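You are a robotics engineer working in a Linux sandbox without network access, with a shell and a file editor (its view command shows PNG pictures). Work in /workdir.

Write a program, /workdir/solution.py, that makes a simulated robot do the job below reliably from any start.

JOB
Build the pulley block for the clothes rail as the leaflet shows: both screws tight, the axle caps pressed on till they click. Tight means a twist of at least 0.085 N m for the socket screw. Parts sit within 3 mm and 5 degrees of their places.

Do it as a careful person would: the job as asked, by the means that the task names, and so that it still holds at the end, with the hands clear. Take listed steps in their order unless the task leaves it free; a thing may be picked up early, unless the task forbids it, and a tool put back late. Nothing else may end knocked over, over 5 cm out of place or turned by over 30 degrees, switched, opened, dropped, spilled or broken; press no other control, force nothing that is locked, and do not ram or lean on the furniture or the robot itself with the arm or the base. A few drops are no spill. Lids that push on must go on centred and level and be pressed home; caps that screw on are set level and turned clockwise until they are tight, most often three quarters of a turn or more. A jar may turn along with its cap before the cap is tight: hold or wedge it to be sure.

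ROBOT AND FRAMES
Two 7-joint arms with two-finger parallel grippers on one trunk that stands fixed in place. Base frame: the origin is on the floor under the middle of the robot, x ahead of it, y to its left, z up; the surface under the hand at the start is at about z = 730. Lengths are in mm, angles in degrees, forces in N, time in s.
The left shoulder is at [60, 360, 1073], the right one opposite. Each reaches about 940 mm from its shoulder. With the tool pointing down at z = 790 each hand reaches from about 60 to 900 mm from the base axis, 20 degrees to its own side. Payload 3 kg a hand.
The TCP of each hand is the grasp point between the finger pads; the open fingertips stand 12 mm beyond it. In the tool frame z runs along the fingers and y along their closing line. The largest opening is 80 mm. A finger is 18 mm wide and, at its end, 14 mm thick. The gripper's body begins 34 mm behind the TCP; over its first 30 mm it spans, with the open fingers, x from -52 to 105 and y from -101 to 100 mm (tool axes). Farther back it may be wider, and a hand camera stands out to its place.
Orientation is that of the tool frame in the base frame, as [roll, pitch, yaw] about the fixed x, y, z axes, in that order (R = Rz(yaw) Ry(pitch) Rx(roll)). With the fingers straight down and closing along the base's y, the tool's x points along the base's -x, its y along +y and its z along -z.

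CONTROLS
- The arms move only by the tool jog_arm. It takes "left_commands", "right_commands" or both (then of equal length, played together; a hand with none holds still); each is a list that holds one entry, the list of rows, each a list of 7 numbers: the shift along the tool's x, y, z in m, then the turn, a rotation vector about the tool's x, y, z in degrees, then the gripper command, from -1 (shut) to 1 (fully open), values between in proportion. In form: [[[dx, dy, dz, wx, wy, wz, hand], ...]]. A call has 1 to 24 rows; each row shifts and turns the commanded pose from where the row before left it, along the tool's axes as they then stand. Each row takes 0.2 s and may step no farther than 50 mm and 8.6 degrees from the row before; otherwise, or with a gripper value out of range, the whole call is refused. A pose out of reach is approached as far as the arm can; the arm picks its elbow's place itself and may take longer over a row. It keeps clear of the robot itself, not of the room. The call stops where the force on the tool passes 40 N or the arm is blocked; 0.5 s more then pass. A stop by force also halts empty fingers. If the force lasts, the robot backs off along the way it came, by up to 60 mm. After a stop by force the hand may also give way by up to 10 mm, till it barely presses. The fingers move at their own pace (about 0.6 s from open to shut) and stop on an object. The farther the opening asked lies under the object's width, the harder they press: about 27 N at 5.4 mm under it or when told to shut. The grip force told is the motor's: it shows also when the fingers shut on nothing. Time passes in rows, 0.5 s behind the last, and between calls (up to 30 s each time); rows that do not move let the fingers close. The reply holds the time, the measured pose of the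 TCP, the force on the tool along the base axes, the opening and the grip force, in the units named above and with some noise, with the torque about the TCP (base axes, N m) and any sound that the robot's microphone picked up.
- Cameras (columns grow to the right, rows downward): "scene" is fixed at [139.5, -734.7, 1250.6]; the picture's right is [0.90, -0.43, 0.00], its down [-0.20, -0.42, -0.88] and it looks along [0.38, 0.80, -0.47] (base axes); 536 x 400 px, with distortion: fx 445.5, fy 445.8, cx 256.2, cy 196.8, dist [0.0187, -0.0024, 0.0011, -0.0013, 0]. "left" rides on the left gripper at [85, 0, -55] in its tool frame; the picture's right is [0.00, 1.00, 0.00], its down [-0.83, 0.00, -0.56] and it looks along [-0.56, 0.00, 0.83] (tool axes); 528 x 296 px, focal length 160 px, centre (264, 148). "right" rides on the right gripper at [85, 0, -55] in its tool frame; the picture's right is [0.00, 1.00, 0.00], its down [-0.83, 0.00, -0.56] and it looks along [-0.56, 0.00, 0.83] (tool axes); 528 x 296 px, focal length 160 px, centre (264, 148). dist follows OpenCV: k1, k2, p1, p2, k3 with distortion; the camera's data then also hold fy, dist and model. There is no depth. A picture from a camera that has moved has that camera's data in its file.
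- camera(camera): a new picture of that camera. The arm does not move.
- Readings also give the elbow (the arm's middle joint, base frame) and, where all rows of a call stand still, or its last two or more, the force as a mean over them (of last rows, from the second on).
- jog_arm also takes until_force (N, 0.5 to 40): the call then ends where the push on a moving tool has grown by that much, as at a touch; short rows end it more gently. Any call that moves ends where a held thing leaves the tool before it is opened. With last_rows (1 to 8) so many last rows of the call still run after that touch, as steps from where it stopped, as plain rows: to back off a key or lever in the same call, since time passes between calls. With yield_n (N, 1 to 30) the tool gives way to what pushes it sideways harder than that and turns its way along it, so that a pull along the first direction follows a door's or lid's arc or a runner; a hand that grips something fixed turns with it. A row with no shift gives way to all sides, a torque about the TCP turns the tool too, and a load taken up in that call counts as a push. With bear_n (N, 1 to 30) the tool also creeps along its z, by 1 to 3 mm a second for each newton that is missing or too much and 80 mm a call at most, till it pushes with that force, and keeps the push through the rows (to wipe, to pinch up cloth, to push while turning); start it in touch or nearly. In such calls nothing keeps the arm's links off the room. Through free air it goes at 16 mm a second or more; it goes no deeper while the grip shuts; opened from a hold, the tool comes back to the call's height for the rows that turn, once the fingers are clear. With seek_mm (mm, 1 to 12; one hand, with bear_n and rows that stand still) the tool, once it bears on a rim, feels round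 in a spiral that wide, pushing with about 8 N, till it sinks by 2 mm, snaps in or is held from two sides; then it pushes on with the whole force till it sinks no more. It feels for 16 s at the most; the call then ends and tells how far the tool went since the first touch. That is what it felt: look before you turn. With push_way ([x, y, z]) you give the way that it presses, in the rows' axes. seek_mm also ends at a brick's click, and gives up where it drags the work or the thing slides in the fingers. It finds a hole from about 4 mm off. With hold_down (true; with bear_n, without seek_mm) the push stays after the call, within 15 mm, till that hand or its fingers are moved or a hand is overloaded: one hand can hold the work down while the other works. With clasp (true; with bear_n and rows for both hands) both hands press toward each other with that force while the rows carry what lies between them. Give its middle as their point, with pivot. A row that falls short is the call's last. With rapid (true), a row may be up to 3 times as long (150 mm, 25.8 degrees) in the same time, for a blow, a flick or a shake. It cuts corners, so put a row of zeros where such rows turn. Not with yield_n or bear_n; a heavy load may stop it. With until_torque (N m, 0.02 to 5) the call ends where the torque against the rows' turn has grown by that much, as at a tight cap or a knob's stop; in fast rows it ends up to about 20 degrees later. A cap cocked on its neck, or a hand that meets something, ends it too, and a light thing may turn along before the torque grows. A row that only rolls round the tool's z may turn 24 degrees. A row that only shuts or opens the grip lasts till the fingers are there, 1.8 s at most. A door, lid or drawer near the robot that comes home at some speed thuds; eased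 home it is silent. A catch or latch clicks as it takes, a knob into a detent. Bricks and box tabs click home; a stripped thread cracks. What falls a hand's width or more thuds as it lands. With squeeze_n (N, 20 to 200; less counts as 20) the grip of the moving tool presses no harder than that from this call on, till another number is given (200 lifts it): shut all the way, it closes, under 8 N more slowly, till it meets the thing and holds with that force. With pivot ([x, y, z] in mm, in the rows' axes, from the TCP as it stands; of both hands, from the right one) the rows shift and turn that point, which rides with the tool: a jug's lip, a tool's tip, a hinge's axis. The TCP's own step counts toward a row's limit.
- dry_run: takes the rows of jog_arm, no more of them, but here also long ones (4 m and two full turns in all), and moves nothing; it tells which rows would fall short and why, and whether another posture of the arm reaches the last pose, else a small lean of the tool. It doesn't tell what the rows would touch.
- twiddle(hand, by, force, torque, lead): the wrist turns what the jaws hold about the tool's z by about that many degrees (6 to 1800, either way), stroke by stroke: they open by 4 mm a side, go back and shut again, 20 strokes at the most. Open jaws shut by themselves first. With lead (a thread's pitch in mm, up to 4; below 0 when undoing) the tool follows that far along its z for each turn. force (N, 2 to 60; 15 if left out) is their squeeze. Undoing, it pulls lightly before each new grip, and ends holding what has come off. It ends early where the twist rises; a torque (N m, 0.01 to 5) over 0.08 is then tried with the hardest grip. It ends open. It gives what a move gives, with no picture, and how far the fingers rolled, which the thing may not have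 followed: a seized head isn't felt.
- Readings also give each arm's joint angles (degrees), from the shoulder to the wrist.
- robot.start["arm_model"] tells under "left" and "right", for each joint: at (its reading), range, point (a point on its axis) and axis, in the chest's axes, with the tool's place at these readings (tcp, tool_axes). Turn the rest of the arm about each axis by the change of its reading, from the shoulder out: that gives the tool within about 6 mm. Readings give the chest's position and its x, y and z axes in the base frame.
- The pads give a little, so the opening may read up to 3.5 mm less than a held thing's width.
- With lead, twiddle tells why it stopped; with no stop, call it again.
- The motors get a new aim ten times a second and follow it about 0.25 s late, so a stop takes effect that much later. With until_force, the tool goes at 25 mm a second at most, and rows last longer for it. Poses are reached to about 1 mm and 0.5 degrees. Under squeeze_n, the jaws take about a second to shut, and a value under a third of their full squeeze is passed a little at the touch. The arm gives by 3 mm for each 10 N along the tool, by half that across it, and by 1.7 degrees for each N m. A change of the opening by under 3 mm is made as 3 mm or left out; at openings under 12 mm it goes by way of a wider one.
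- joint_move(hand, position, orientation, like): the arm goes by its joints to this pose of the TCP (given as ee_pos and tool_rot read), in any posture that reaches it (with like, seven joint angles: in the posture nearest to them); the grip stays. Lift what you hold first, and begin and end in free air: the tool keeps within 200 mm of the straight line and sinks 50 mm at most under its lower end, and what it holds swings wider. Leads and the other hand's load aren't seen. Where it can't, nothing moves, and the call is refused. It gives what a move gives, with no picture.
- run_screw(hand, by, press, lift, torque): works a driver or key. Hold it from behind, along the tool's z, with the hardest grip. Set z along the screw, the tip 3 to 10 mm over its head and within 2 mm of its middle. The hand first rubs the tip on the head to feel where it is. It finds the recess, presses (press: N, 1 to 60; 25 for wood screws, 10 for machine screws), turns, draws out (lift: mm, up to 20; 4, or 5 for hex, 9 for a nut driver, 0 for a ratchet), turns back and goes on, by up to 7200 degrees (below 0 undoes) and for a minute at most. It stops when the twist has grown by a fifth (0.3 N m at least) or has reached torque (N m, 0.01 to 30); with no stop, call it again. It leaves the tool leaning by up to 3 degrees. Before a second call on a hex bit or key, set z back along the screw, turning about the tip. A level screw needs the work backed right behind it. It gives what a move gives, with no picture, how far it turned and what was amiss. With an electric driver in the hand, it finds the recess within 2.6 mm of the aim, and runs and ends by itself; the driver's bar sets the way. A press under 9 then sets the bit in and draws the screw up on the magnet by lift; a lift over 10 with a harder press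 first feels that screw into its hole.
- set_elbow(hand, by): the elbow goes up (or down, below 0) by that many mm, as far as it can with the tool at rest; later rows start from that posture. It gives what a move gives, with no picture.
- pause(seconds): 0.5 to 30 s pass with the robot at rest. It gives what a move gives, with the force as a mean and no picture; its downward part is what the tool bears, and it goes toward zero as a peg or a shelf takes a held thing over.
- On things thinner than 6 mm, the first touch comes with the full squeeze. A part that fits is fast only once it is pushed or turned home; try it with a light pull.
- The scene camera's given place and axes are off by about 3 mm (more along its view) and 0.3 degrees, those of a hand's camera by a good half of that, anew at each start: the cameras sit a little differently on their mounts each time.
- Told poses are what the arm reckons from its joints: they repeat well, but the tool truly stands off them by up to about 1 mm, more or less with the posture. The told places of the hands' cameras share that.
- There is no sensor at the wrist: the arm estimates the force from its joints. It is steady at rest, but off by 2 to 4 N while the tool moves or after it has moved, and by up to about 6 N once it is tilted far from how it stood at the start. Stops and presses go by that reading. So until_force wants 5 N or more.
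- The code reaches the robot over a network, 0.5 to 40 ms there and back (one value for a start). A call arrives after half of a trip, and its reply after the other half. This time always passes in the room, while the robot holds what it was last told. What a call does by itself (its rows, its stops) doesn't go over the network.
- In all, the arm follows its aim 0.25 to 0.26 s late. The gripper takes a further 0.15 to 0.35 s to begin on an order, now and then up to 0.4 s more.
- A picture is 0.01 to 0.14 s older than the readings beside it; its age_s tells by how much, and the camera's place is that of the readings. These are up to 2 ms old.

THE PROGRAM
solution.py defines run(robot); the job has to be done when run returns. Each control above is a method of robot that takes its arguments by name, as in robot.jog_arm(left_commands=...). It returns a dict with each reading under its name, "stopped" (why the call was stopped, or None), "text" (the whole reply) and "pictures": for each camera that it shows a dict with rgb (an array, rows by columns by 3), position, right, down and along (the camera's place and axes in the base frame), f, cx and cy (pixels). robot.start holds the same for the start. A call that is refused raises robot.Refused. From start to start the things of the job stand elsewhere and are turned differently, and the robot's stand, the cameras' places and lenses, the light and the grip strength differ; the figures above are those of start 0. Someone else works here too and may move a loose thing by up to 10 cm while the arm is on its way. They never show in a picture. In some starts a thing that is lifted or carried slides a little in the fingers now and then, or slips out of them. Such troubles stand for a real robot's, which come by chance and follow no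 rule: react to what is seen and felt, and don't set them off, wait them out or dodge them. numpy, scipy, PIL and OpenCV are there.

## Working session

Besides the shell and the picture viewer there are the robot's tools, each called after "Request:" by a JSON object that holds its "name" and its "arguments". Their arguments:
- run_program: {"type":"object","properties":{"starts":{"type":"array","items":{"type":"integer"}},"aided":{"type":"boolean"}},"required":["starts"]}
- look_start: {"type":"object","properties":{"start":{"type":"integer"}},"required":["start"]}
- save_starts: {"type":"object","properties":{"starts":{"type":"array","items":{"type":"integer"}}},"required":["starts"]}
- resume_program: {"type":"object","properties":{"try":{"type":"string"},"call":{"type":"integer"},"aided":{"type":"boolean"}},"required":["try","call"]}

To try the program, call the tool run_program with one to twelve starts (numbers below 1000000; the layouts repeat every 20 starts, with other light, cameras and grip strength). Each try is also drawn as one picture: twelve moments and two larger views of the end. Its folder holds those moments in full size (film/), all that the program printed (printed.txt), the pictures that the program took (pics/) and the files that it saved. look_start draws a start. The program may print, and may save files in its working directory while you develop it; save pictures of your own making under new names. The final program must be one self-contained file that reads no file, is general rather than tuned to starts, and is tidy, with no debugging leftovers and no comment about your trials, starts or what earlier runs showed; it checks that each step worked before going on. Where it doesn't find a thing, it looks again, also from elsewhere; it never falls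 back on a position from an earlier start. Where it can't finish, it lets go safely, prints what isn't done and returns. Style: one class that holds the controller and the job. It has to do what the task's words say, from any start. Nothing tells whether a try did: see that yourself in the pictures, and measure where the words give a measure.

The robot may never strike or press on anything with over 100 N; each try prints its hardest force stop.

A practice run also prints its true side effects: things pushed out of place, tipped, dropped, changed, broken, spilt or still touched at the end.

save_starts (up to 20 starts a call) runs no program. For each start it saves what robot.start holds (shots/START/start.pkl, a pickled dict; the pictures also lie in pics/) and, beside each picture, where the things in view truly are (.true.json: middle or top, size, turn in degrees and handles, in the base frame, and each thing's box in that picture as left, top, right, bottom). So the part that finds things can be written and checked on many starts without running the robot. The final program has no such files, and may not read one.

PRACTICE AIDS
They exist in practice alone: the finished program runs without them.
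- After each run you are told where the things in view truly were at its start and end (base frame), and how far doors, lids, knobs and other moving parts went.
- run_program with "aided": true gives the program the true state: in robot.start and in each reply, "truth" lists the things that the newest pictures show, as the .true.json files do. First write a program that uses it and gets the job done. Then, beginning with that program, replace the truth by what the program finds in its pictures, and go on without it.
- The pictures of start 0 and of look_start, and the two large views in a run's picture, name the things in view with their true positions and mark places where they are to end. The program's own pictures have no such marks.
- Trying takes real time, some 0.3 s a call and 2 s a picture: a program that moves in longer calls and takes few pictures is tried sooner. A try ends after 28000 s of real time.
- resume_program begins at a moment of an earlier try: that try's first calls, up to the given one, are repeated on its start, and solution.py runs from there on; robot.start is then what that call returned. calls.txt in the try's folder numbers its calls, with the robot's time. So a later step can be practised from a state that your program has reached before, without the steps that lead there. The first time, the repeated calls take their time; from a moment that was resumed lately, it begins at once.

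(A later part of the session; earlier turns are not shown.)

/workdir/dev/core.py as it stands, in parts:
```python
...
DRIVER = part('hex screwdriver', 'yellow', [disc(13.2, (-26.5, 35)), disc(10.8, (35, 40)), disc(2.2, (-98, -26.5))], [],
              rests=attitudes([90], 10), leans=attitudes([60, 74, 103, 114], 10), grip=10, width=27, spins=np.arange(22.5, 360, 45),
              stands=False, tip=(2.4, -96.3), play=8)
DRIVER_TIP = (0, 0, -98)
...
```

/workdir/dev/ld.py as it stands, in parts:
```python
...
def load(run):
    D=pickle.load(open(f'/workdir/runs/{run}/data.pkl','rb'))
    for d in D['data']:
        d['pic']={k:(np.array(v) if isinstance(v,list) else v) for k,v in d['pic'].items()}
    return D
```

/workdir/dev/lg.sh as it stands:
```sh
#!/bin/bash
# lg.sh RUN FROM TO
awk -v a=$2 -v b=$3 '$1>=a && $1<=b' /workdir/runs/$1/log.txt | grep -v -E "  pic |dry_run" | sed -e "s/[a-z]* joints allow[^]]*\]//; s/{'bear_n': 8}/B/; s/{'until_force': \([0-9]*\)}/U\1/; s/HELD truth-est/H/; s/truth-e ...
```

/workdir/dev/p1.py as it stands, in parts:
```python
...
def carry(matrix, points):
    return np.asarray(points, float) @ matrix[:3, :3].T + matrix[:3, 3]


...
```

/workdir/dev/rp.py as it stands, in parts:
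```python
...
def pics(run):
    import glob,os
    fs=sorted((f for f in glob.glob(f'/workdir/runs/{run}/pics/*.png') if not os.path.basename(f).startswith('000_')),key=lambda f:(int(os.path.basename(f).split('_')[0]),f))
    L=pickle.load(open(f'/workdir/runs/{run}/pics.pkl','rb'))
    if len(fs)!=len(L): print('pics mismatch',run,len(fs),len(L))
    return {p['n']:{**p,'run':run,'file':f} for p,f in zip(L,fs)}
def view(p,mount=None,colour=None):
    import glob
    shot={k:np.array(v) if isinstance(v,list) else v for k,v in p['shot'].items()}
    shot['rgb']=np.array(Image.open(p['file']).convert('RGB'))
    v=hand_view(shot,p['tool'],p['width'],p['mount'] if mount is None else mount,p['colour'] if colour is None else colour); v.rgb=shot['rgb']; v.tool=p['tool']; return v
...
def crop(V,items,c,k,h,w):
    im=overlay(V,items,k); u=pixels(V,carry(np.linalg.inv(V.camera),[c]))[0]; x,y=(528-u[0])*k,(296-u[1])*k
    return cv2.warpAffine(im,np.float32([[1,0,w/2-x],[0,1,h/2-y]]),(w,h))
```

```bash
cd /workdir/dev; python3 - <<'E'
import pickle
P=pickle.load(open('../runs/031_start238/pics.pkl','rb'))
for p in P:
    if p['n'] in (535,554) or p['n']>600 and p['held'] and p['held'][0].startswith('hex'):
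        print(p['n'],[{k:v for k,v in t.items() if k not in ('box','size')} for t in p['truth'] if t['name'] in('hex screwdriver',)], [(t['centre'],t['yaw'],t['tilt']) for t in p['truth'] if t['name']=='socket screw'])
E
for b in 029 030 031; do for d in ../runs/${b}_*; do echo -n "$(grep -c 'missed the socket' $d/printed.txt) "; done; echo; done; cat t_tipstat.py
```

```text
535 [{'name': 'hex screwdriver', 'centre': [576.0, 123.0, 888.0], 'yaw': -22.0, 'tilt': 1, 'foot_top_z': [818.0, 957.0]}] [([575.0, -15.0, 767.0], 93.0, 0), ([576.0, 121.0, 767.0], 152.0, 0)]
554 [{'name': 'hex screwdriver', 'centre': [575.0, 122.0, 895.0], 'yaw': -22.0, 'tilt': 1, 'foot_top_z': [826.0, 964.0]}] [([575.0, -15.0, 767.0], 93.0, 0), ([576.0, 121.0, 767.0], 152.0, 0)]
621 [{'name': 'hex screwdriver', 'centre': [578.0, 121.0, 878.0], 'yaw': -22.0, 'tilt': 2, 'foot_top_z': [809.0, 948.0]}] [([575.0, -15.0, 767.0], 93.0, 0), ([576.0, 121.0, 767.0], 152.0, 0)]
639 [{'name': 'hex screwdriver', 'centre': [577.0, 121.0, 887.0], 'yaw': -22.0, 'tilt': 2, 'foot_top_z': [817.0, 956.0]}] [([575.0, -15.0, 767.0], 93.0, 0), ([576.0, 121.0, 767.0], 152.0, 0)]
657 [{'name': 'hex screwdriver', 'centre': [576.0, 121.0, 895.0], 'yaw': -22.0, 'tilt': 3, 'foot_top_z': [826.0, 965.0]}] [([575.0, -15.0, 767.0], 93.0, 0), ([576.0, 121.0, 767.0], 152.0, 0)]
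676 [{'name': 'hex screwdriver', 'centre': [577.0, 121.0, 879.0], 'yaw': -22.0, 'tilt': 2, 'foot_top_z': [809.0, 948.0]}] [([575.0, -15.0, 767.0], 93.0, 0), ([576.0, 121.0, 767.0], 152.0, 0)]
692 [{'name': 'hex screwdriver', 'centre': [639.0, -205.0, 880.0], 'yaw': -113.0, 'tilt': 3, 'foot_top_z': [810.0, 949.0]}] [([575.0, -15.0, 767.0], 93.0, 0), ([576.0, 121.0, 767.0], 152.0, 0)]
718 [{'name': 'hex screwdriver', 'centre': [574.0, 122.0, 887.0], 'yaw': 68.0, 'tilt': 0, 'foot_top_z': [818.0, 956.0]}] [([575.0, -15.0, 767.0], 93.0, 0), ([576.0, 121.0, 767.0], 152.0, 0)]
736 [{'name': 'hex screwdriver', 'centre': [574.0, 122.0, 896.0], 'yaw': 68.0, 'tilt': 0, 'foot_top_z': [827.0, 965.0]}] [([575.0, -15.0, 767.0], 93.0, 0), ([576.0, 121.0, 767.0], 152.0, 0)]
752 [{'name': 'hex screwdriver', 'centre': [640.0, -204.0, 880.0], 'yaw': -113.0, 'tilt': 0, 'foot_top_z': [811.0, 949.0]}] [([575.0, -15.0, 767.0], 93.0, 0), ([576.0, 121.0, 767.0], 152.0, 0)]
0 0 0 0 0 0 0 0 0 1 0 0 
3 9 0 0 0 0 0 0 1 0 0 3 
1 0 0 0 1 0 1 0 0 0 8 0 
import glob,re,numpy as np,collections
D=collections.defaultdict(list)
for f in sorted(glob.glob('../runs/0[23]*/log.txt')):
    if int(f.split('/')[2][:3])<25: continue
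    L=open(f).read().split('\n')
    for i,l in enumerate(L):
        m=re.search(r'^ *(\d+).* tip (socket screw|hex screwdriver) \[(.*?)\] (\S+) slack (\S+) lean \S+ truth-est \[(.*?)\]',l)
        if not m: continue
        p=[k for k in L[i-4:i] if 'HELD' in k]
        if not p: continue
        h=np.array(re.search(r'HELD truth-est \[(.*?)\]',p[-1])[1].split(),float); t=np.array(m[6].split(),float); s=np.array(m[3].split(),float)
        if np.abs(h-t).max()>.05: D[m[2]].append((float(m[4]),np.hypot(*h[:2]),np.hypot(*t[:2]),*s,f.split('/')[2][-3:],m[1]))
        else: D[m[2]+' unchanged'].append((float(m[4]),np.hypot(*h[:2]),0,*s,'',''))
for k,v in D.items():
    print(k,len(v),np.percentile([x[0] for x in v],[0,5,25,50,75,100]))
    if 'unch' in k: continue
    for x in sorted(v): print('   %.2f %.1f>%.1f [%.1f %.1f] %s/%s'%x,end=';')
    print()
```

```bash
cd /workdir/dev; ./lg.sh 031_start238 610 760 130 | grep -E " B | U6 |tip|host|SNAG" | cut -c1-125 | head -90
```

```text
 618 1066.9 r 20 U6 [588.8 120.7 896.5] [158. 0.1 -0.1] F [-2.0, 0.1, 2.1] w 27.3 H [2.6 -0.5 0.6] tilt 2 yaw -22 
 621 1069.0 tip hex screwdriver [1.2 -0.8] 0.51 slack 0.6 lean 0.9 T [2.1 -0.5 -0.5] tilt 2 yaw -22
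 621 1069.0 host [0.5 0.4 -0.2]
 623 1072.9 r 13 U6 [575.1 121.8 902.7] [158. -0.9 0.3] F [-0.6, -0.8, 1.2] w 27.3 H [1.6 -0.7 0. ] tilt 3 yaw -22 
 624 1074.4 r 5 B [574.9 122.3 902.6] [145.9 -0.5 0.4] F [-2.4, -2.5, 8.2] w 27.3 H [1.6 -0.9 0.1] tilt 2 yaw -34 
 625 1075.9 r 5 B [575.2 121.8 902.6] [134. -0.7 0.2] F [-2.4, -1.7, 7.8] w 27.3 H [1.4 -0.5 0.1] tilt 3 yaw -46 
 626 1077.4 r 5 B [573.9 122.2 902.8] [121.9 -0.6 0.2] F [0.0, -0.7, 8.3] w 27.3 H [1.7 -0.8 -0.1] tilt 2 yaw -58 
 627 1078.9 r 5 B [574.2 122.5 902.8] [110. -0.6 0.1] F [-0.7, -1.7, 6.5] w 27.3 H [1.4 -1.1 -0.1] tilt 2 yaw -70 
 628 1080.4 r 5 B [574.9 121.2 902.4] [97.7 -0.9 0.3] F [0.1, -0.5, 7.1] w 27.3 H [0. -0.9 0.3] tilt 3 yaw -83 
 629 1081.9 r 5 B [575.4 120.8 902.4] [85.9 -0.9 0.4] F [-1.9, -1.4, 8.3] w 27.3 H [-0.4 -1.5 0.3] tilt 3 yaw -94 
 630 1083.4 r 5 B [575.7 122.2 902.7] [73.9 -0.7 0.5] F [-1.8, -3.5, 7.0] w 27.3 H [-0.5 -0.8 0. ] tilt 3 yaw -106 
 631 1084.9 r 5 B [576.4 123.4 902.8] [61.8 -0.7 0.3] F [-1.5, -2.3, 5.9] w 27.3 H [-1.2 -1. -0.1] tilt 2 yaw -118 
 632 1086.4 r 5 B [574.5 122. 902.6] [50.1 -1.1 0.3] F [-0.1, -0.3, 7.3] w 27.3 H [-0.4 -0.8 0.1] tilt 3 yaw -130 
 633 1087.3 SNAG RuntimeError('the driver missed the socket')
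 636 1097.5 r 20 U6 [588.4 121.2 896.5] [157.7 -0.8 0.6] F [-1.8, -0.7, 1.7] w 27.3 H [1.3 0.1 0.2] tilt 3 yaw -23 
 639 1099.7 tip hex screwdriver [-1.2 0. ] 0.44 slack 0.6 lean 0.3 T [2.1 -0.5 0.1] tilt 2 yaw -22
 639 1099.7 host [0.3 0.3 -0.2]
 641 1103.6 r 13 U6 [574.5 122. 902.7] [157.9 -0.6 0.3] F [-0.6, -1.6, 0.9] w 27.3 H [2. 0.2 -0. ] tilt 3 yaw -22 
 642 1105.1 r 5 B [575.3 121.8 902.6] [146.1 -0.8 0.2] F [-1.9, -0.3, 6.4] w 27.3 H [1.3 -0.7 0.1] tilt 3 yaw -34 
 643 1106.6 r 5 B [574.6 121.3 902.6] [133.7 -0.6 -0. ] F [-0.8, -0.5, 7.1] w 27.3 H [0.8 -1.1 0.1] tilt 3 yaw -46 
 644 1108.1 r 5 B [574.5 121.1 902.6] [121.8 -0.5 0.1] F [-1.2, -0.8, 7.6] w 27.3 H [1. -0.7 0.1] tilt 3 yaw -58 
 645 1109.6 r 5 B [574.6 120.8 902.6] [109.8 -0.6 0.3] F [-1.4, -1.3, 6.7] w 27.3 H [0.2 -1.3 0.1] tilt 3 yaw -70 
 646 1111.1 r 5 B [573.7 121.3 902.6] [97.8 -0.3 -0. ] F [-1.9, -2.4, 7.6] w 27.3 H [-0.1 -0.6 0.1] tilt 2 yaw -82 
 647 1112.6 r 5 B [572.6 122.7 902.5] [85.8 -0.2 -0. ] F [-0.2, -2.8, 7.7] w 27.3 H [0.2 -0.8 0.2] tilt 2 yaw -94 
 648 1114.1 r 5 B [573.8 124.8 902.7] [74.2 -0.3 0.2] F [-1.2, -2.9, 7.1] w 27.3 H [-0.7 -1. -0. ] tilt 2 yaw -106 
 649 1115.6 r 5 B [574.7 124.3 902.6] [62.1 -0.8 0.3] F [-1.8, 0.2, 6.8] w 27.3 H [-0.6 -0.9 0.1] tilt 3 yaw -118 
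 650 1117.1 r 5 B [576. 123.3 902.5] [50. -0.8 0.6] F [-3.8, -0.3, 7.8] w 27.3 H [-0.6 -0.1 0.2] tilt 3 yaw -130 
 651 1118.0 SNAG RuntimeError('the driver missed the socket')
 654 1127.8 r 20 U6 [588.6 121.3 896.7] [157.7 -0.6 0.7] F [-1.9, -1.6, 4.3] w 27.3 H [2. 0.1 -0. ] tilt 3 yaw -22 
 657 1129.8 tip hex screwdriver [-1.2 0.4] 0.47 slack 0.6 lean 0.9 T [1.9 -0.3 -0.2] tilt 3 yaw -22
 657 1129.8 host [0.3 0.3 -0.2]
 659 1134.1 r 14 U6 [575.2 121.9 902.6] [158.2 -0.2 0.3] F [-1.7, -1.6, 1.4] w 27.3 H [2.4 -0.8 0.3] tilt 2 yaw -22 
 660 1135.6 r 5 B [574.4 122.1 902.6] [146. -0.1 0.2] F [-1.1, -2.5, 8.8] w 27.3 H [2.1 -0.9 0.3] tilt 2 yaw -34 
 661 1137.1 r 5 B [575.1 121.6 902.4] [133.8 -0.4 0.3] F [-1.6, -1.2, 6.8] w 27.3 H [1.7 -1.4 0.5] tilt 2 yaw -46 
 662 1138.6 r 5 B [575. 121.9 902.4] [122.1 -0.2 0.2] F [-1.5, -0.7, 7.9] w 27.3 H [1.7 -1.6 0.5] tilt 2 yaw -58 
 663 1140.1 r 5 B [575.4 122.6 902.8] [110. -0.1 0.3] F [-2.1, -2.3, 7.4] w 27.3 H [0.4 -1.2 0.1] tilt 2 yaw -70 
 664 1141.6 r 5 B [575. 122.8 902.8] [97.9 -0. 0.2] F [-0.7, -3.1, 8.0] w 27.3 H [0.8 -1.3 0.1] tilt 2 yaw -82 
 665 1143.1 r 5 B [574.2 123.8 902.4] [85.9 -0.2 0.1] F [-1.0, -1.6, 6.5] w 27.3 H [-0.4 -1.4 0.5] tilt 2 yaw -94 
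 666 1144.6 r 5 B [573.8 123.6 902.6] [74. -0.1 0.2] F [1.0, -1.1, 6.3] w 27.3 H [-0.8 -1.1 0.3] tilt 2 yaw -106 
 667 1146.1 r 5 B [572.7 122.2 902.6] [62.1 -0.4 0.4] F [0.4, -1.3, 6.8] w 27.3 H [-0.6 -1. 0.3] tilt 3 yaw -118 
 668 1147.6 r 5 B [572.9 120.9 902.6] [50.2 -0.6 0.8] F [-0.4, 0.6, 7.1] w 27.3 H [-1.6 -1. 0.3] tilt 3 yaw -130 
 669 1148.5 SNAG RuntimeError('the driver missed the socket')
 673 1159.0 r 20 U6 [588.9 121.1 896.7] [157.8 0. 0.7] F [-2.9, -1.4, 4.5] w 27.3 H [1.7 -0.6 0.2] tilt 2 yaw -22 
 676 1161.0 tip hex screwdriver [0.2 -0.4] 0.55 slack 0.6 lean 0.3 T [1.8 -0.2 0.2] tilt 2 yaw -22
 676 1161.0 host [0.5 0.3 -0.2]
 678 1165.0 r 13 U6 [574.9 122.3 902.6] [157.8 0.3 0.3] F [-1.6, -1.4, 0.9] w 27.3 H [2.3 -0. 0.3] tilt 2 yaw -22 
 679 1166.5 r 5 B [575.1 121.4 902.4] [146. -0.2 -0.2] F [-1.2, 0.0, 6.5] w 27.3 H [1.3 -0.5 0.5] tilt 3 yaw -34 
 680 1168.0 r 5 B [575.1 121. 902.4] [133.9 -0.2 -0. ] F [-1.6, -0.3, 7.9] w 27.3 H [1.4 -0.9 0.5] tilt 3 yaw -46 
 681 1169.5 r 5 B [573.9 121.5 902.4] [121.9 -0.1 0.2] F [-1.3, -1.5, 7.5] w 27.3 H [0.7 -1.1 0.5] tilt 2 yaw -58 
 682 1171.0 r 5 B [574.2 122.4 902.5] [109.6 0. 0.3] F [-1.8, -1.3, 6.9] w 27.3 H [0.6 -0.9 0.4] tilt 2 yaw -70 
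 683 1172.5 r 5 B [574.7 121.5 902.4] [98. -0.3 0.2] F [-1.4, -0.6, 7.3] w 27.3 H [0.1 -1.2 0.5] tilt 3 yaw -82 
 684 1174.0 r 5 B [574.8 121. 902.5] [86.1 -0.3 0.4] F [-3.3, -0.2, 7.2] w 27.3 H [0.2 -1.7 0.4] tilt 3 yaw -94 
 685 1175.5 r 5 B [576.2 121.5 902.7] [73.9 -0.1 0.6] F [-2.6, -1.3, 7.0] w 27.3 H [-0.9 -1.1 0.2] tilt 3 yaw -106 
 686 1177.0 r 5 B [577. 123. 902.6] [61.7 0.4 0.5] F [-2.2, -2.7, 7.3] w 27.3 H [-0.5 -1.3 0.3] tilt 2 yaw -118 
 687 1178.6 r 5 B [574.9 122.8 902.6] [49.9 -0.4 0.2] F [-1.3, -1.6, 7.3] w 27.3 H [-0.8 -0.5 0.3] tilt 3 yaw -130 
 688 1179.5 SNAG RuntimeError('the driver missed the socket')
 692 1184.6 tip hex screwdriver [0. 1.6] 0.50 slack inf lean 0.8 T [-0.1 -1.5 0.2] tilt 3 yaw -113
 692 1184.6 host [0. 0. 0.]
 695 1189.2 r 24 U6 [639.7 -202.6 902.8] [67.4 0.1 -0.1] F [-0.8, -0.9, 0.8] w 27.3 H [-0.2 -1.9 0.1] tilt 2 yaw -113 
 698 1195.9 r 24 U6 [638.9 -204.3 881.9] [67.4 0.1 -0.7] F [-2.4, -2.1, -0.2] w 27.3 H [0.1 -1. -0. ] tilt 3 yaw -113 
 699 1201.8 r 24 U6 [639.3 -203.9 859.1] [67.4 0.3 -0.5] F [-1.5, 0.5, 1.0] w 27.3 H [-0.1 -1.3 -0.2] tilt 2 yaw -113 
 715 1231.6 r 20 U6 [588.8 121.3 896.4] [157.9 -0. -0. ] F [-1.9, 0.3, 3.7] w 27.4 H [-1.1 0.8 0.6] tilt 0 yaw 68 
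 718 1233.6 tip hex screwdriver [-1. -1.] 0.57 slack 0.6 lean 0.5 T [-1.3 0.6 0.1] tilt 0 yaw 68
 718 1233.6 host [0.4 0.4 -0.2]
 720 1237.8 r 14 U6 [574.8 121.7 902.5] [157.9 -0.3 0.4] F [-1.7, -1.2, 1.7] w 27.4 H [-0.9 0.3 0.1] tilt 0 yaw 68 
 721 1239.3 r 5 B [575.5 121.8 902.3] [146.2 -0.2 0.8] F [-1.4, -2.9, 7.8] w 27.4 H [-0.5 1.5 0.3] tilt 0 yaw 56 
 722 1240.8 r 5 B [575.4 121.9 902.4] [134.3 -0.1 0.5] F [-0.6, -1.5, 6.3] w 27.4 H [-0.5 1.3 0.2] tilt 0 yaw 44 
 723 1242.3 r 5 B [575.6 120.8 902.5] [122.1 -0.3 0.5] F [-1.3, -1.2, 6.7] w 27.4 H [-0.6 1.2 0.1] tilt 0 yaw 32 
 724 1243.8 r 5 B [575.2 121. 902.5] [110.1 -0.1 0.5] F [-2.0, -1.9, 7.9] w 27.4 H [-0.3 2.2 0.1] tilt 0 yaw 20 
 725 1245.3 r 5 B [574.5 121.5 902.5] [98.2 -0. 0.4] F [-2.2, -2.2, 6.9] w 27.4 H [-0.6 1.8 0.1] tilt 0 yaw 8 
 726 1246.8 r 5 B [573.4 122.1 902.5] [86.3 -0. 0.2] F [-0.2, -2.2, 7.7] w 27.4 H [0.4 2.2 0.1] tilt 0 yaw -4 
 727 1248.3 r 5 B [574.3 123.6 902.6] [74. 0. 0.6] F [-2.2, -1.7, 7.1] w 27.4 H [-0.1 1.6 -0. ] tilt 0 yaw -16 
 728 1249.8 r 5 B [575. 123.8 902.5] [61.9 -0. 0.7] F [-2.8, -2.1, 8.6] w 27.4 H [0.3 1.4 0.1] tilt 0 yaw -28 
 729 1251.3 r 5 B [577.1 122.8 902.6] [50.2 -0.2 0.9] F [-3.0, 0.0, 7.2] w 27.4 H [1.2 1.1 -0. ] tilt 1 yaw -40 
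 730 1252.2 SNAG RuntimeError('the driver missed the socket')
 733 1262.0 r 20 U6 [588.6 120.9 896.5] [158.2 -0. 0.6] F [-1.7, -1.7, 4.9] w 27.4 H [-0.8 1.3 0.1] tilt 0 yaw 68 
 736 1264.0 tip hex screwdriver [-0.2 0.2] 0.58 slack 0.6 lean 0.1 T [-0.6 0.7 0.5] tilt 0 yaw 68
 736 1264.0 host [0.3 0.3 -0.2]
 738 1268.3 r 14 U6 [575.5 121.8 902.6] [157.7 0.1 0.5] F [-1.0, 0.0, 1.5] w 27.4 H [-0.8 0.3 0.1] tilt 0 yaw 67 
 739 1269.8 r 5 B [574. 122.3 902.6] [145.9 0.2 0.3] F [-2.2, -2.1, 7.1] w 27.4 H [-0.4 0.8 0.1] tilt 0 yaw 56 
 740 1271.4 r 5 B [574.8 121.4 902.5] [133.7 -0. 0.3] F [-3.1, -1.9, 8.3] w 27.4 H [-1.1 1.7 0.2] tilt 0 yaw 44 
 741 1272.9 r 5 B [575. 122.7 902.7] [121.9 -0. 0.4] F [-2.2, -2.1, 6.3] w 27.4 H [-0.2 1.5 -0. ] tilt 0 yaw 32 
 742 1274.4 r 5 B [575.4 123. 902.4] [109.7 -0. 0.4] F [-0.5, -0.6, 8.0] w 27.4 H [-0.6 1.2 0.3] tilt 0 yaw 20 
 743 1275.9 r 5 B [575.1 123. 902.4] [97.8 -0.1 0.1] F [-1.8, -1.2, 6.9] w 27.4 H [-0.4 1.2 0.3] tilt 0 yaw 8 
 744 1277.4 r 5 B [573.8 123.4 902.4] [85.7 -0.1 0. ] F [-1.2, -1.1, 6.2] w 27.4 H [-0.2 1.8 0.3] tilt 0 yaw -4 
 745 1278.9 r 5 B [572.5 123.1 902.6] [73.9 -0.3 -0.1] F [-1.0, 0.9, 7.7] w 27.4 H [0.1 2.1 0.1] tilt 0 yaw -16 
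 746 1280.4 r 5 B [571.5 122. 902.6] [61.8 -0.3 0.2] F [-0.9, -0.9, 6.9] w 27.4 H [0.3 2.2 0.1] tilt 0 yaw -28 
 747 1281.9 r 5 B [572.8 121.1 902.4] [49.8 -0.5 0.6] F [-0.8, 0.8, 7.6] w 27.4 H [1.2 1.8 0.3] tilt 1 yaw -40 
 748 1282.8 SNAG RuntimeError('the driver missed the socket')
 752 1288.0 tip hex screwdriver [1.2 1.2] 0.52 slack inf lean 0.5 T [1.1 0.1 0.2] tilt 0 yaw -113
```

```bash
cd /workdir/dev; cat > /tmp/v.py <<'E'
from rp import *
P=pics('031_start238'); ims=[]
for n in (535,554,621,639,657,676,718,736):
    p=P[n]; V=view(p); T=p['tool']@p['held'][1]; tip=carry(T,DRIVER_TIP)
    ims.append(np.vstack([crop(V,[],tip,8,280,240),crop(V,[(DRIVER,T)],tip,8,280,240)]))
cv2.imwrite('../a.png',np.hstack(ims)[...,::-1])
E
PYTHONPATH=.:$PYTHONPATH python3 /tmp/v.py
```

```text
(no output)
```

View /workdir/a.png

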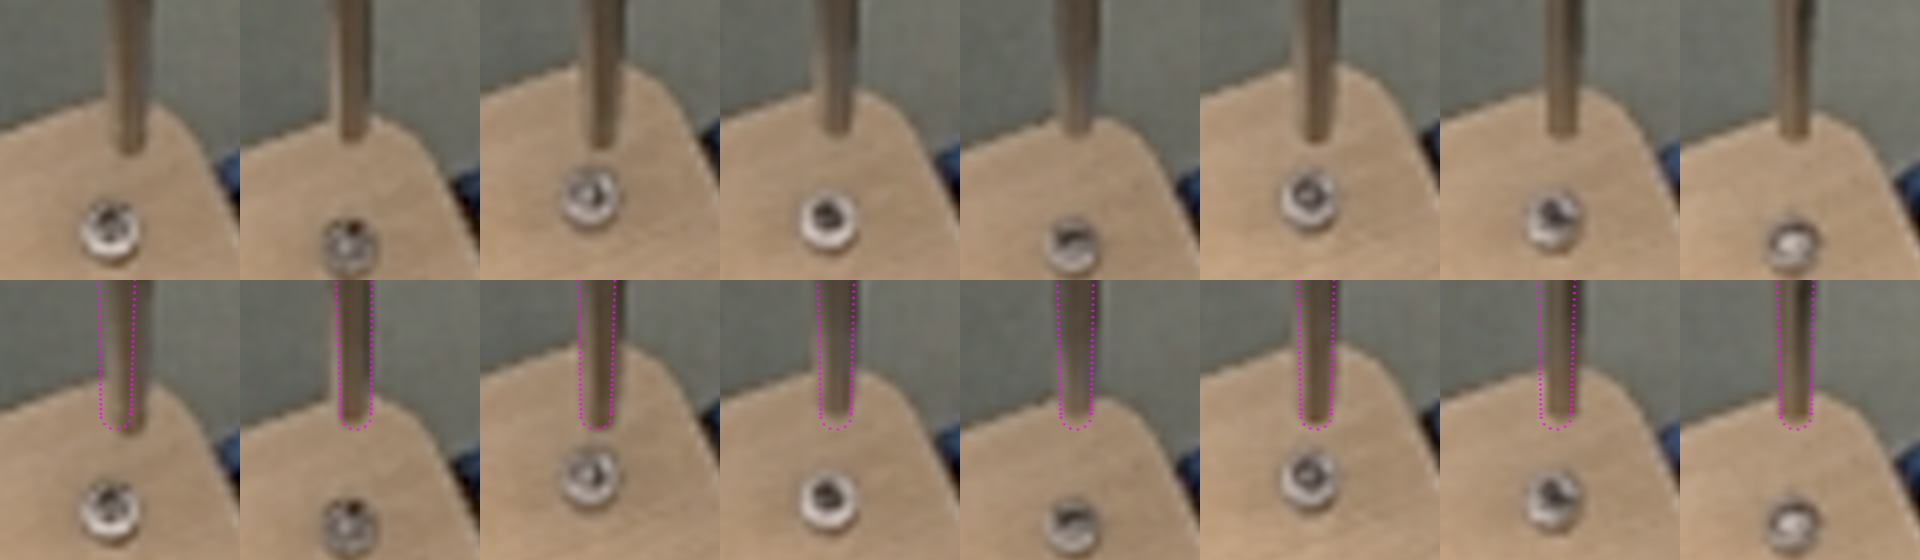

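```bash
cd /workdir/dev; ./lg.sh 031_start239 45 200 150 | grep -v -E "^ [0-9]+ [0-9.]+ [rl] [0-9]+ \[" | cut -c1-140 | head -80
```

```text
 45 84.6 confirm 1 axle [450.9 214.1 768.6] moved [0.2 -0.7 -0.1] share 0.71 merit 4.0 T [-0.9 0.9 0.4] tilt 0 yaw -90
 46 86.8 l 8 U7 [450.8 215. 783.7] [-75. 0.1 -0.1] F [-0.3, 0.7, -0.4] w 23.5 
 47 87.9 ways 760 ('cost 0', ([-75., -0., 0.]), ([-75., -0., 0.]), 'lean 0')
 47 87.9 INSERT left 
 47 87.9 SIGHT left 
 48 88.6 DROP axle 3 9
 50 91.0 SNAG RuntimeError('DRILL the axle slipped')
 50 91.0 FIT left axle (0, 25, 769)
 50 91.0 FIND left axle
 54 95.8 confirm 2 axle [476.3 74.3 769.1] moved [0.4 0.3 0.1] share 0.11 merit -2.8 T [-13.3 38.7 -11.1] tilt 82 yaw -39
 54 95.8 recognise 2 axle [471.1 91.2 768.4] moved lean 51 share 0.45 merit 2.4 [(90, 1.6), (64, 1.6), (40, 1.4)] T [-8.1 21.8 -10.4] tilt 8
 54 95.8 OVERLOOK left axle
 62 111.6 trace [463.8 112.4 759.6] lean 84 yaw -95 score 3.62 T [-0.8 0.6 -1.6] tilt 82 yaw -39 truth-est [-18.8 -227.4 9.4] tilt 0 yaw -90
 66 117.8 recognise 2 axle [467.4 112.2 757. ] moved lean 110 share 0.51 merit 3.2 [(70, 3.2), (90, 3.0), (90, 2.5)] T [-4.4 0.8 1. ] tilt 8
 66 117.8 TAKE left axle 
 69 121.1 confirm 1 axle [467.7 109.9 757. ] moved [0.3 -2.3 -0. ] lean 110 share 0.45 merit 1.7 T [-4.7 3.1 1. ] tilt 82 yaw -39
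 69 121.1 confirm 3 axle [467.5 112.2 757. ] moved [0.2 0. 0. ] lean 110 share 0.48 merit 3.7 T [-4.5 0.8 1. ] tilt 82 yaw -39
 70 122.9 l 6 U7 [465.7 93.4 769.1] [-94. -5. -0.1] F [-2.0, 1.2, 0.6] w 21.4 
 71 124.2 ways 18 ('cost 8', ([-93.9, -4.9, -0.2]), ([-6.4, 10. , -0. ]), 'lean 85')
 71 124.2 SET_DOWN left 
 74 131.8 l 11 U6 [377.2 -13.4 756.4] [-6.5 9.8 0.2] F [0.4, 1.2, 0.0] w 8.6 H [-1.5 0. 0.6] tilt 98 yaw 121 
 75 132.9 FIND left axle
 80 138.3 recognise 2 axle [355.5 -10.9 746.6] moved lean 90 share 0.70 merit 7.1 [(90, 7.1), (90, 4.3), (90, 2.6)] T [-1.5 -0.1 0.4] tilt 9
 80 138.3 OVERLOOK left axle
 88 152.8 trace [427.8 125.8 757.1] lean 56 yaw -144 score 2.93 T [-32.8 89.2 11.9] tilt 0 yaw -90 truth-est [17.2 -240.8 11.9] tilt 0 yaw -
 92 157.8 recognise 2 axle [431.8 126.6 758.7] moved lean 127 share 0.27 merit -0.5 [(53, -0.5)] T [-36.8 88.4 10.3] tilt 0 yaw -90
 92 157.8 TAKE left axle 
 95 161.6 confirm 1 axle [355.4 -11. 746.7] moved [-0.1 -0.1 0.1] lean 90 share 0.41 merit 1.1 T [-1.4 0. 0.3] tilt 90 yaw 83
 95 161.6 confirm 3 axle [355.6 -10.9 746.6] moved [0.1 -0. -0.1] lean 90 share 0.64 merit 6.9 T [-1.6 -0.1 0.4] tilt 90 yaw 83
 96 163.8 l 8 U7 [337.8 -8.4 757.7] [-6.6 -30. 0. ] F [1.5, 1.9, -0.7] w 20.6 
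 97 165.1 ways 32 ('cost 60', ([-6.5, -30. , 0. ]), ([-60., 60., -0.]), 'lean 0')
 97 165.1 INSERT left 
 97 165.1 SIGHT left 
 101 168.8 SNAG Refused('it found no way there; nothing moved')
 101 168.8 FIT left axle (0, 25, 769)
 101 168.8 SET_DOWN left 
 103 173.7 l 11 U6 [338. -48.3 758.3] [-9.7 -29.9 0.2] F [0.5, 2.2, -1.2] w 8.9 H [-0.7 0.3 0.8] tilt 90 yaw 81 
 104 175.0 FIND left axle
 108 179.8 joint_move {'stopped': None, 'clock': 184.6, 'left_ee_pos': [420.3, 220.6, 1050.5], 'left_tool_rot': [-179.8, 0.0, -179.9], 'left
 108 184.6 SNAG RuntimeError('the left hand did not get through')
 108 184.6 FIT left axle (0, 25, 769)
 108 184.6 FIND left axle
 113 194.5 recognise 2 axle [354.1 -47.8 747.2] moved lean 90 share 0.55 merit 4.4 [(90, 2.4), (90, 2.2), (90, 1.5)] T [0.9 -3.2 -0.2] tilt 
 113 194.5 OVERLOOK right axle
 123 212.4 trace [366.7 -34. 757.4] lean 55 yaw -120 score 2.93 T [-11.7 -17. -10.4] tilt 90 yaw 80 truth-est [78.3 -81. 11.6] tilt 0 yaw -9
 130 226.9 recognise 2 axle [371.2 -36.9 759.6] moved lean 127 share 0.19 merit -1.8 [(53, -1.8)] T [-16.2 -14.1 -12.6] tilt 90 yaw 80
 130 226.9 TAKE right axle 
 142 226.9 ways 60 ('cost 59', ([170.4, -25. , 0. ]), ([89.9, 65. , -0. ]), 'lean 0')
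 142 226.9 TAKE right axle 
 145 232.1 confirm 1 axle [353.9 -50.8 747.2] moved [-0.2 -3.1 0. ] lean 90 share 0.77 merit 5.2 T [1.1 -0.2 -0.2] tilt 90 yaw 80
 145 232.1 confirm 3 axle [354.1 -48. 747.6] moved [-0. -0.2 0.4] lean 90 share 0.51 merit 4.4 T [0.9 -3. -0.6] tilt 90 yaw 80
 146 234.3 r 8 U7 [372.8 -51. 754.8] [170.5 -0. 0. ] F [-0.6, 1.3, 0.2] w 21.1 
 147 236.0 ways 18 ('cost 8', ([170.4, -0. , 0. ]), ([181.5, 0. , -0. ]), 'lean 90')
 147 236.0 SET_DOWN right 
 150 241.0 r 11 U6 [373.6 -49.3 755. ] [181.5 -0. 0. ] F [0.0, -0.6, 0.9] w 8.6 H [0.4 -0.2 -0.3] tilt 90 yaw 92 
 151 242.1 FIND right axle
 156 247.9 recognise 2 axle [354.1 -47.3 747.4] moved lean 90 share 0.48 merit 3.2 [(90, 3.1), (90, 3.0), (90, 1.1)] T [0.9 -2.7 -0.4] tilt 
 156 247.9 OVERLOOK right axle
 166 265.7 trace [424.2 129.9 754.2] lean 66 yaw 75 score 2.91 T [-29.2 85.1 14.8] tilt 0 yaw -90 truth-est [20.8 -244.9 14.8] tilt 0 yaw -9
 170 270.7 recognise 2 axle [426.4 134.1 757.2] moved lean 113 share 0.22 merit -1.3 [(67, -1.3)] T [-31.4 80.9 11.8] tilt 0 yaw -90
 172 276.0 TAKE right axle 
 184 276.0 ways 39 ('cost 59', ([1.8, -30. , 0. ]), ([104.9, 60. , -0. ]), 'lean 0')
 184 276.0 TAKE right axle 
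 188 284.0 confirm 1 axle [354.6 -49.9 747.4] moved [0.5 -2.5 -0. ] lean 90 share 0.75 merit 5.0 T [0.4 -0.1 -0.4] tilt 90 yaw 92
 188 284.0 confirm 3 axle [354.2 -47.8 747.7] moved [0.1 -0.5 0.3] lean 90 share 0.45 merit 3.2 T [0.8 -2.2 -0.7] tilt 90 yaw 92
 190 286.9 r 8 U7 [373.6 -47.2 755.3] [181.6 -0.1 -0. ] F [-1.1, -0.8, 1.4] w 21.6 
 191 288.2 ways 18 ('cost 7', ([181.8, -0. , 0. ]), ([181.5, -0. , -0. ]), 'lean 90')
 191 288.2 SET_DOWN right 
 194 293.4 r 11 U6 [374.3 -49.5 755.4] [181.6 0. -0. ] F [-0.1, 1.0, 0.9] w 8.6 H [-0. 0. -0.4] tilt 91 yaw 94 STOP
 195 294.6 FIND right axle
 200 301.0 recognise 2 axle [354.6 -46.5 747.1] moved lean 90 share 0.55 merit 4.4 [(90, 3.0), (90, 2.4), (90, 1.7)] T [0.4 -3.5 -0.1] tilt 
 200 301.0 OVERLOOK right axle
```

```bash
cd /workdir/dev; n=$(grep -n "DROP hex" ../runs/031_start229/log.txt | awk '{print $2}'); ./lg.sh 031_start229 $((n-1)) $((n+45)) 150 | cut -c1-140 | head -50
```

```text
 604 1062.0 r 1 [576.1 -27.4 914. ] [56.8 0. 1.5] F [-1.3, -0.4, -2.7] w 25.7 H [-0.6 -1.3 0.7] tilt 1 yaw -100 
 605 1062.7 r 1 [576.5 -27. 918.5] [57.4 -0.5 1.1] F [-1.7, -1.1, -2.7] w 25.7 H [-0.4 -1.8 0.2] tilt 0 yaw -99 
 605 1062.7 DROP hex screwdriver 14 16
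 606 1066.8 r 16 [589.4 -163.7 918.9] [135.8 -0.1 1.2] F [0.1, 0.3, -0.3] w 41.6 
 607 1067.6 r 1 [589.4 -163.7 918.8] [135.8 -0.1 1.2] F [0.2, 0.2, -0.3] w 41.6 
 607 1067.6 SNAG RuntimeError('DRILL the hex screwdriver slipped')
 607 1067.6 TIGHTEN right (0, -65, 772.5)
 607 1067.6 FIND right hex screwdriver
 608 1069.1 r 5 [557.8 -149.5 881.6] [155.3 0.2 0.2] F [0.2, -0.1, -0.8] w 41.6 
 610 1072.1 r 12 [595.8 -129.4 882.3] [80.3 -0.1 -0.1] F [-1.2, 1.2, -1.1] w 41.6 
 611 1072.1 recognise 2 hex screwdriver [598.8 -120.9 800.7] moved lean 110 share 0.16 merit -3.4 [(76, -3.4), (90, -3.6), (109, -3.7)] T [1
 611 1072.1 recognise 2 hex screwdriver [740.9 -124.3 746.2] moved lean 90 share 0.60 merit 5.0 [(90, 1.9), (103, 1.5), (90, 1.3)] T [3.1 -0
 611 1072.1 recognise 2 hex screwdriver [363.1 -63.5 750.7] moved lean 70 share 0.21 merit -1.7 [(90, -1.8), (90, -2.0), (90, -2.1)] T [380.
 612 1082.5 r 8 [712.4 -101. 842. ] [122.1 18.1 0.1] F [-1.9, 0.4, 0.5] w 41.6 
 614 1085.5 r 12 [686.1 -170.9 820.6] [196.9 18.2 -0.1] F [-0.7, 0.2, -1.7] w 41.6 
 615 1085.5 recognise 2 hex screwdriver [741.6 -122.4 750.9] moved lean 73 share 0.44 merit 3.3 [(73, 1.5), (102, 1.1), (90, 1.0)] T [2.4 -2
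 615 1085.5 TAKE right hex screwdriver 
 615 1085.5 ways 0 []
 615 1085.5 SWEEP right hex screwdriver
 616 1094.8 r 24 [721.4 -46.1 802.9] [17.1 -0. -0.1] F [-1.2, -0.2, 0.1] w 0.0 
 617 1095.8 r 2 [721.4 -46.3 785.5] [17.1 -0. -0.1] F [-2.1, 1.0, -1.2] w 0.0 
 618 1097.3 r 5 U7 [720.7 -46.9 768.6] [17.1 -0. -0.1] F [-0.2, -1.4, -0.4] w 0.0 
 619 1099.4 r 8 U10 [728.8 -75.3 769.4] [17. -0. 0.] F [-0.4, -0.7, -2.2] w 0.0 
 619 1099.4 FIND right hex screwdriver
 620 1100.4 r 2 [728.4 -75.5 817.7] [17.1 -0. -0.1] F [-1.6, -0.3, -1.9] w 0.0 
 621 1104.1 r 16 [723.5 -118.9 866.9] [120.1 17.8 -0. ] F [-0.8, -0.9, -1.5] w 0.0 
 623 1107.1 r 12 [696. -188.4 834.6] [195.1 18.1 -0.1] F [0.3, 1.4, -0.1] w 0.0 
 624 1107.1 recognise 2 hex screwdriver [741.3 -122.3 765.7] moved lean 90 share 0.39 merit 2.4 [(90, 1.2), (103, 1.1), (90, 0.8)] T [2.7 -2
 624 1107.1 recognise 2 hex screwdriver [741.5 -122.5 760.8] moved lean 90 share 0.46 merit 4.2 [(109, 2.4), (111, 2.2), (90, 2.0)] T [2.5 -
 624 1107.1 recognise 2 hex screwdriver [592.9 -262.4 846.8] moved lean 60 share 0.00 merit -0.0 [(60, -0.0), (75, -2.2), (112, -2.3)] T [15
 624 1107.1 recognise 2 hex screwdriver [475.9 -44.2 831.3] moved lean 114 share 0.00 merit -0.0 [(104, -1.1), (58, -1.5), (90, -1.5)] T [26
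 625 1117.8 r 1 [695.9 -188.3 846.2] [195.1 18.1 0. ] F [0.3, 0.2, -2.2] w 0.0 
 626 1119.3 r 5 [714.6 -160.6 863.9] [197.1 -0.1 0.1] F [0.1, 1.3, 0.3] w 0.0 
 628 1122.3 r 12 [715.2 -98.8 847.2] [122. 18. -0.2] F [0.2, -0.9, -0.6] w 0.0 
 629 1122.3 recognise 2 hex screwdriver [743.2 -115.4 744.4] moved lean 90 share 0.47 merit 4.0 [(72, 2.5), (90, 1.7), (102, 1.5)] T [0.8 -9
 629 1122.3 TAKE right hex screwdriver 
 629 1122.3 ways 0 []
 629 1122.3 TAKE right hex screwdriver 
 629 1122.3 ways 0 []
 629 1122.3 SWEEP right hex screwdriver
 629 1122.3 SNAG RuntimeError('the hand finds no room at the hex screwdriver')
 629 1122.3 TIGHTEN right (0, -65, 772.5)
 629 1122.3 FIND right hex screwdriver
 630 1127.6 r 3 [714.5 -92.8 841.7] [122.5 18. -0.1] F [0.7, -1.2, -0.9] w 0.0 
 632 1130.6 r 12 [688.8 -161.8 819.9] [197.3 18. 0. ] F [-2.3, 0.6, 1.1] w 0.0 
 633 1130.6 recognise 2 hex screwdriver [740.6 -119.1 760.7] moved lean 90 share 0.41 merit 3.2 [(68, 3.1), (102, 1.9), (107, 1.7)] T [3.4 -
 633 1130.6 recognise 2 hex screwdriver [741.1 -120.3 750.5] moved lean 80 share 0.45 merit 3.7 [(90, 3.1), (104, 1.7), (90, 1.5)] T [2.9 -4
 633 1130.6 recognise 2 hex screwdriver [614.7 -318.4 811.3] moved lean 60 share 0.00 merit -0.0 [(60, -0.0), (74, -0.0), (74, -0.0)] T [129
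 633 1130.6 recognise 2 hex screwdriver [498.1 137.8 774.6] moved lean 90 share 0.00 merit -0.0 [(60, -0.0), (60, -0.0), (60, -0.0)] T [245.
 633 1130.6 recognise 2 hex screwdriver [563.5 -471.4 803. ] moved lean 90 share 0.00 merit -0.0 [(90, -0.0), (90, -0.0), (90, -0.0)] T [180
```

```bash
cd /workdir/dev; awk '$1>=93 && $1<=108 || $1>=131 && $1<=133 || $1>=173 && $1<=175' ../runs/031_start239/log.txt | grep -v " pic " | cut -c1-330; grep -n "joint_move\|joint angles" ../runs/031_start239/calls.txt | head -3; sed -n '98,101p' ../runs/031_start239/calls.txt | cut -c1-300
```

```text
  93  157.8   dry_run {'stopped': None, 'every row is in reach': ''} every row is in reach
  94  161.6   jog l 14  [337.1  -8.7 788.8] [ -6.6 -30.    0. ] F [-0.7, 2.0, -1.2] Mz -0.06 w 20.6  
  95  161.6     confirm 1 axle [355.4 -11.  746.7] moved [-0.1 -0.1  0.1] lean 90 share 0.41 merit 1.1  truth-est [-1.4  0.   0.3] tilt 90 yaw 83 0.0s
  95  161.6     confirm 3 axle [355.6 -10.9 746.6] moved [ 0.1 -0.  -0.1] lean 90 share 0.64 merit 6.9  truth-est [-1.6 -0.1  0.4] tilt 90 yaw 83 0.0s
  96  163.8   jog l 8 {'until_force': 7} [337.8  -8.4 757.7] [ -6.6 -30.    0. ] F [1.5, 1.9, -0.7] Mz 0.01 w 20.6  
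  97  165.1   jog l 2  [337.8  -8.4 757.7] [ -6.6 -30.    0. ] F [1.4, 1.9, -0.6] Mz 0.01 w 8.9  
  97  165.1   ways 32 ('cost 60', array([ -6.5, -30. ,   0. ]), array([-60.,  60.,  -0.]), 'lean 0')
  97  165.1 INSERT left 
  97  165.1 SIGHT left   
  98  166.1   jog l 2  [337.7  -8.7 793. ] [ -6.6 -30.    0. ] F [-0.1, 0.7, -2.3] Mz 0.03 w 8.9 HELD truth-est [-0.6 -0.2  1.1] tilt 90 yaw 83 
  99  168.1   jog l 20  [375.5  64.  808.2] [-24.3  -0.8  -0.4] F [-1.4, 1.5, -0.7] Mz 0.0 w 8.9 HELD truth-est [-0.8  0.4  1.2] tilt 119 yaw 131 left hand out of reach, approached as far as the arm can: row 7 (row 7: joint 5, 6 at its end (1 is at the sho
 100  168.8   jog l 3  [375.   65.6 815.9] [-24.3  -1.6  -0.4] F [0.0, 2.0, -2.5] Mz 0.13 w 8.9 HELD truth-est [-0.6 -0.1  0.4] tilt 119 yaw 131 left hand out of reach, approached as far as the arm can: row 1 (row 1: joint 5, 6 at its end (1 is at the sho
 101  168.8 SNAG Refused('it found no way there; nothing moved')
 101  168.8 FIT left axle (0, 25, 769)
 101  168.8 SET_DOWN left 
 102  171.0   jog l 8  [337.6 -48.2 790. ] [ -9.7 -29.9   0.2] F [-0.3, 3.8, -1.6] Mz -0.14 w 8.9 HELD truth-est [-0.3  0.2  1.1] tilt 90 yaw 81 
 103  173.7   jog l 11 {'until_force': 6} [338.  -48.3 758.3] [ -9.7 -29.9   0.2] F [0.5, 2.2, -1.2] Mz -0.26 w 8.9 HELD truth-est [-0.7  0.3  0.8] tilt 90 yaw 81 
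 104  175.0   jog l 2  [338.  -48.4 758.4] [ -9.2 -29.9   0.2] F [1.2, 2.1, -1.9] Mz -0.16 w 18.7  
 104  175.0 FIND left axle
 105  176.0   jog l 2  [338.2 -48.7 789.3] [ -9.2 -29.9   0.3] F [-1.8, 2.3, -2.4] Mz -0.04 w 18.7  
 106  179.1   jog l 20  [332.9 304.  941.5] [-2.9 -8.7 -0.1] F [0.6, 0.7, -1.1] Mz 0.06 w 18.7  left hand out of reach, approached as far as the arm can: row 13 (row 13: joint 5, 6 at its end (1 is at the s
 107  179.8   jog l 3  [333.1 304.  942.7] [-2.9 -8.8 -0.1] F [0.6, 0.3, -1.8] Mz 0.09 w 18.7  left hand out of reach, approached as far as the arm can: row 1 (row 1: joint 5, 6 at its end (1 is at the sho
 108  179.8   joint_move {'stopped': None, 'clock': 184.6, 'left_ee_pos': [420.3, 220.6, 1050.5], 'left_tool_rot': [-179.8, 0.0, -179.9], 'left_contact_force': [-1.7, 0.7, -1.0], 'left_moment': [0.0, -0.08, -0.06], 'left_width': 18.7, 'left_finger_force': 0.0, 'left_joint angles': [12.8, -27.5, 8.0, 149.3, 4.5, 57.9, 17.5], 'lef
 108  184.6 SNAG RuntimeError('the left hand did not get through')
 108  184.6 FIT left axle (0, 25, 769)
 108  184.6 FIND left axle
 131  226.9   dry_run {'stopped': None, 'right hand would fall short': 'row 4 (row 4: the arm is stretched; short by 48.0 mm and 20.0 degrees; no clear posture reaches the last pose from here)'} right hand would fall short: row 4 (row 4: the arm is stretched; short by 48.0 mm and 20.0 degrees; no clear posture reaches the last p
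 132  226.9   dry_run {'stopped': None, 'right hand would fall short': 'row 4 (row 4: the arm is stretched; short by 54.0 mm and 22.0 degrees; no clear posture reaches the last pose from here)'} right hand would fall short: row 4 (row 4: the arm is stretched; short by 54.0 mm and 22.0 degrees; no clear posture reaches the last p
 133  226.9   dry_run {'stopped': None, 'right hand would fall short': 'row 4 (row 4: the arm is stretched; short by 78.0 mm and 35.0 degrees; no clear posture reaches the last pose from here)'} right hand would fall short: row 4 (row 4: the arm is stretched; short by 78.0 mm and 35.0 degrees; no clear posture reaches the last p
 173  276.0   dry_run {'stopped': None, 'right hand would fall short': "row 1, 2, 3, 4 (row 1: the arm would meet the robot's body; short by 157.0 mm and 10.0 degrees; no clear posture reaches the last pose from here; it does with the tool turned by [23.0, -5.0, 18.0] degrees about the base axes)"} right hand would fall short: r
 174  276.0   dry_run {'stopped': None, 'right hand would fall short': "row 1, 2, 3, 4 (row 1: the arm would meet the robot's body; short by 151.0 mm and 8.0 degrees; no clear posture reaches the last pose from here)"} right hand would fall short: row 1, 2, 3, 4 (row 1: the arm would meet the robot's body; short by 151.0 mm and 
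 175  276.0   dry_run {'stopped': None, 'right hand would fall short': "row 1, 2, 3, 4 (row 1: the arm would meet the robot's body; short by 151.0 mm and 8.0 degrees; no clear posture reaches the last pose from here)"} right hand would fall short: row 1, 2, 3, 4 (row 1: the arm would meet the robot's body; short by 151.0 mm and 
107:107 184.6 s joint_move
395:395 558.5 s joint_move
872:872 1175.5 s joint_move
98 166.1 s jog_arm
99 168.1 s jog_arm
100 168.8 s jog_arm
101 171.0 s jog_arm
```

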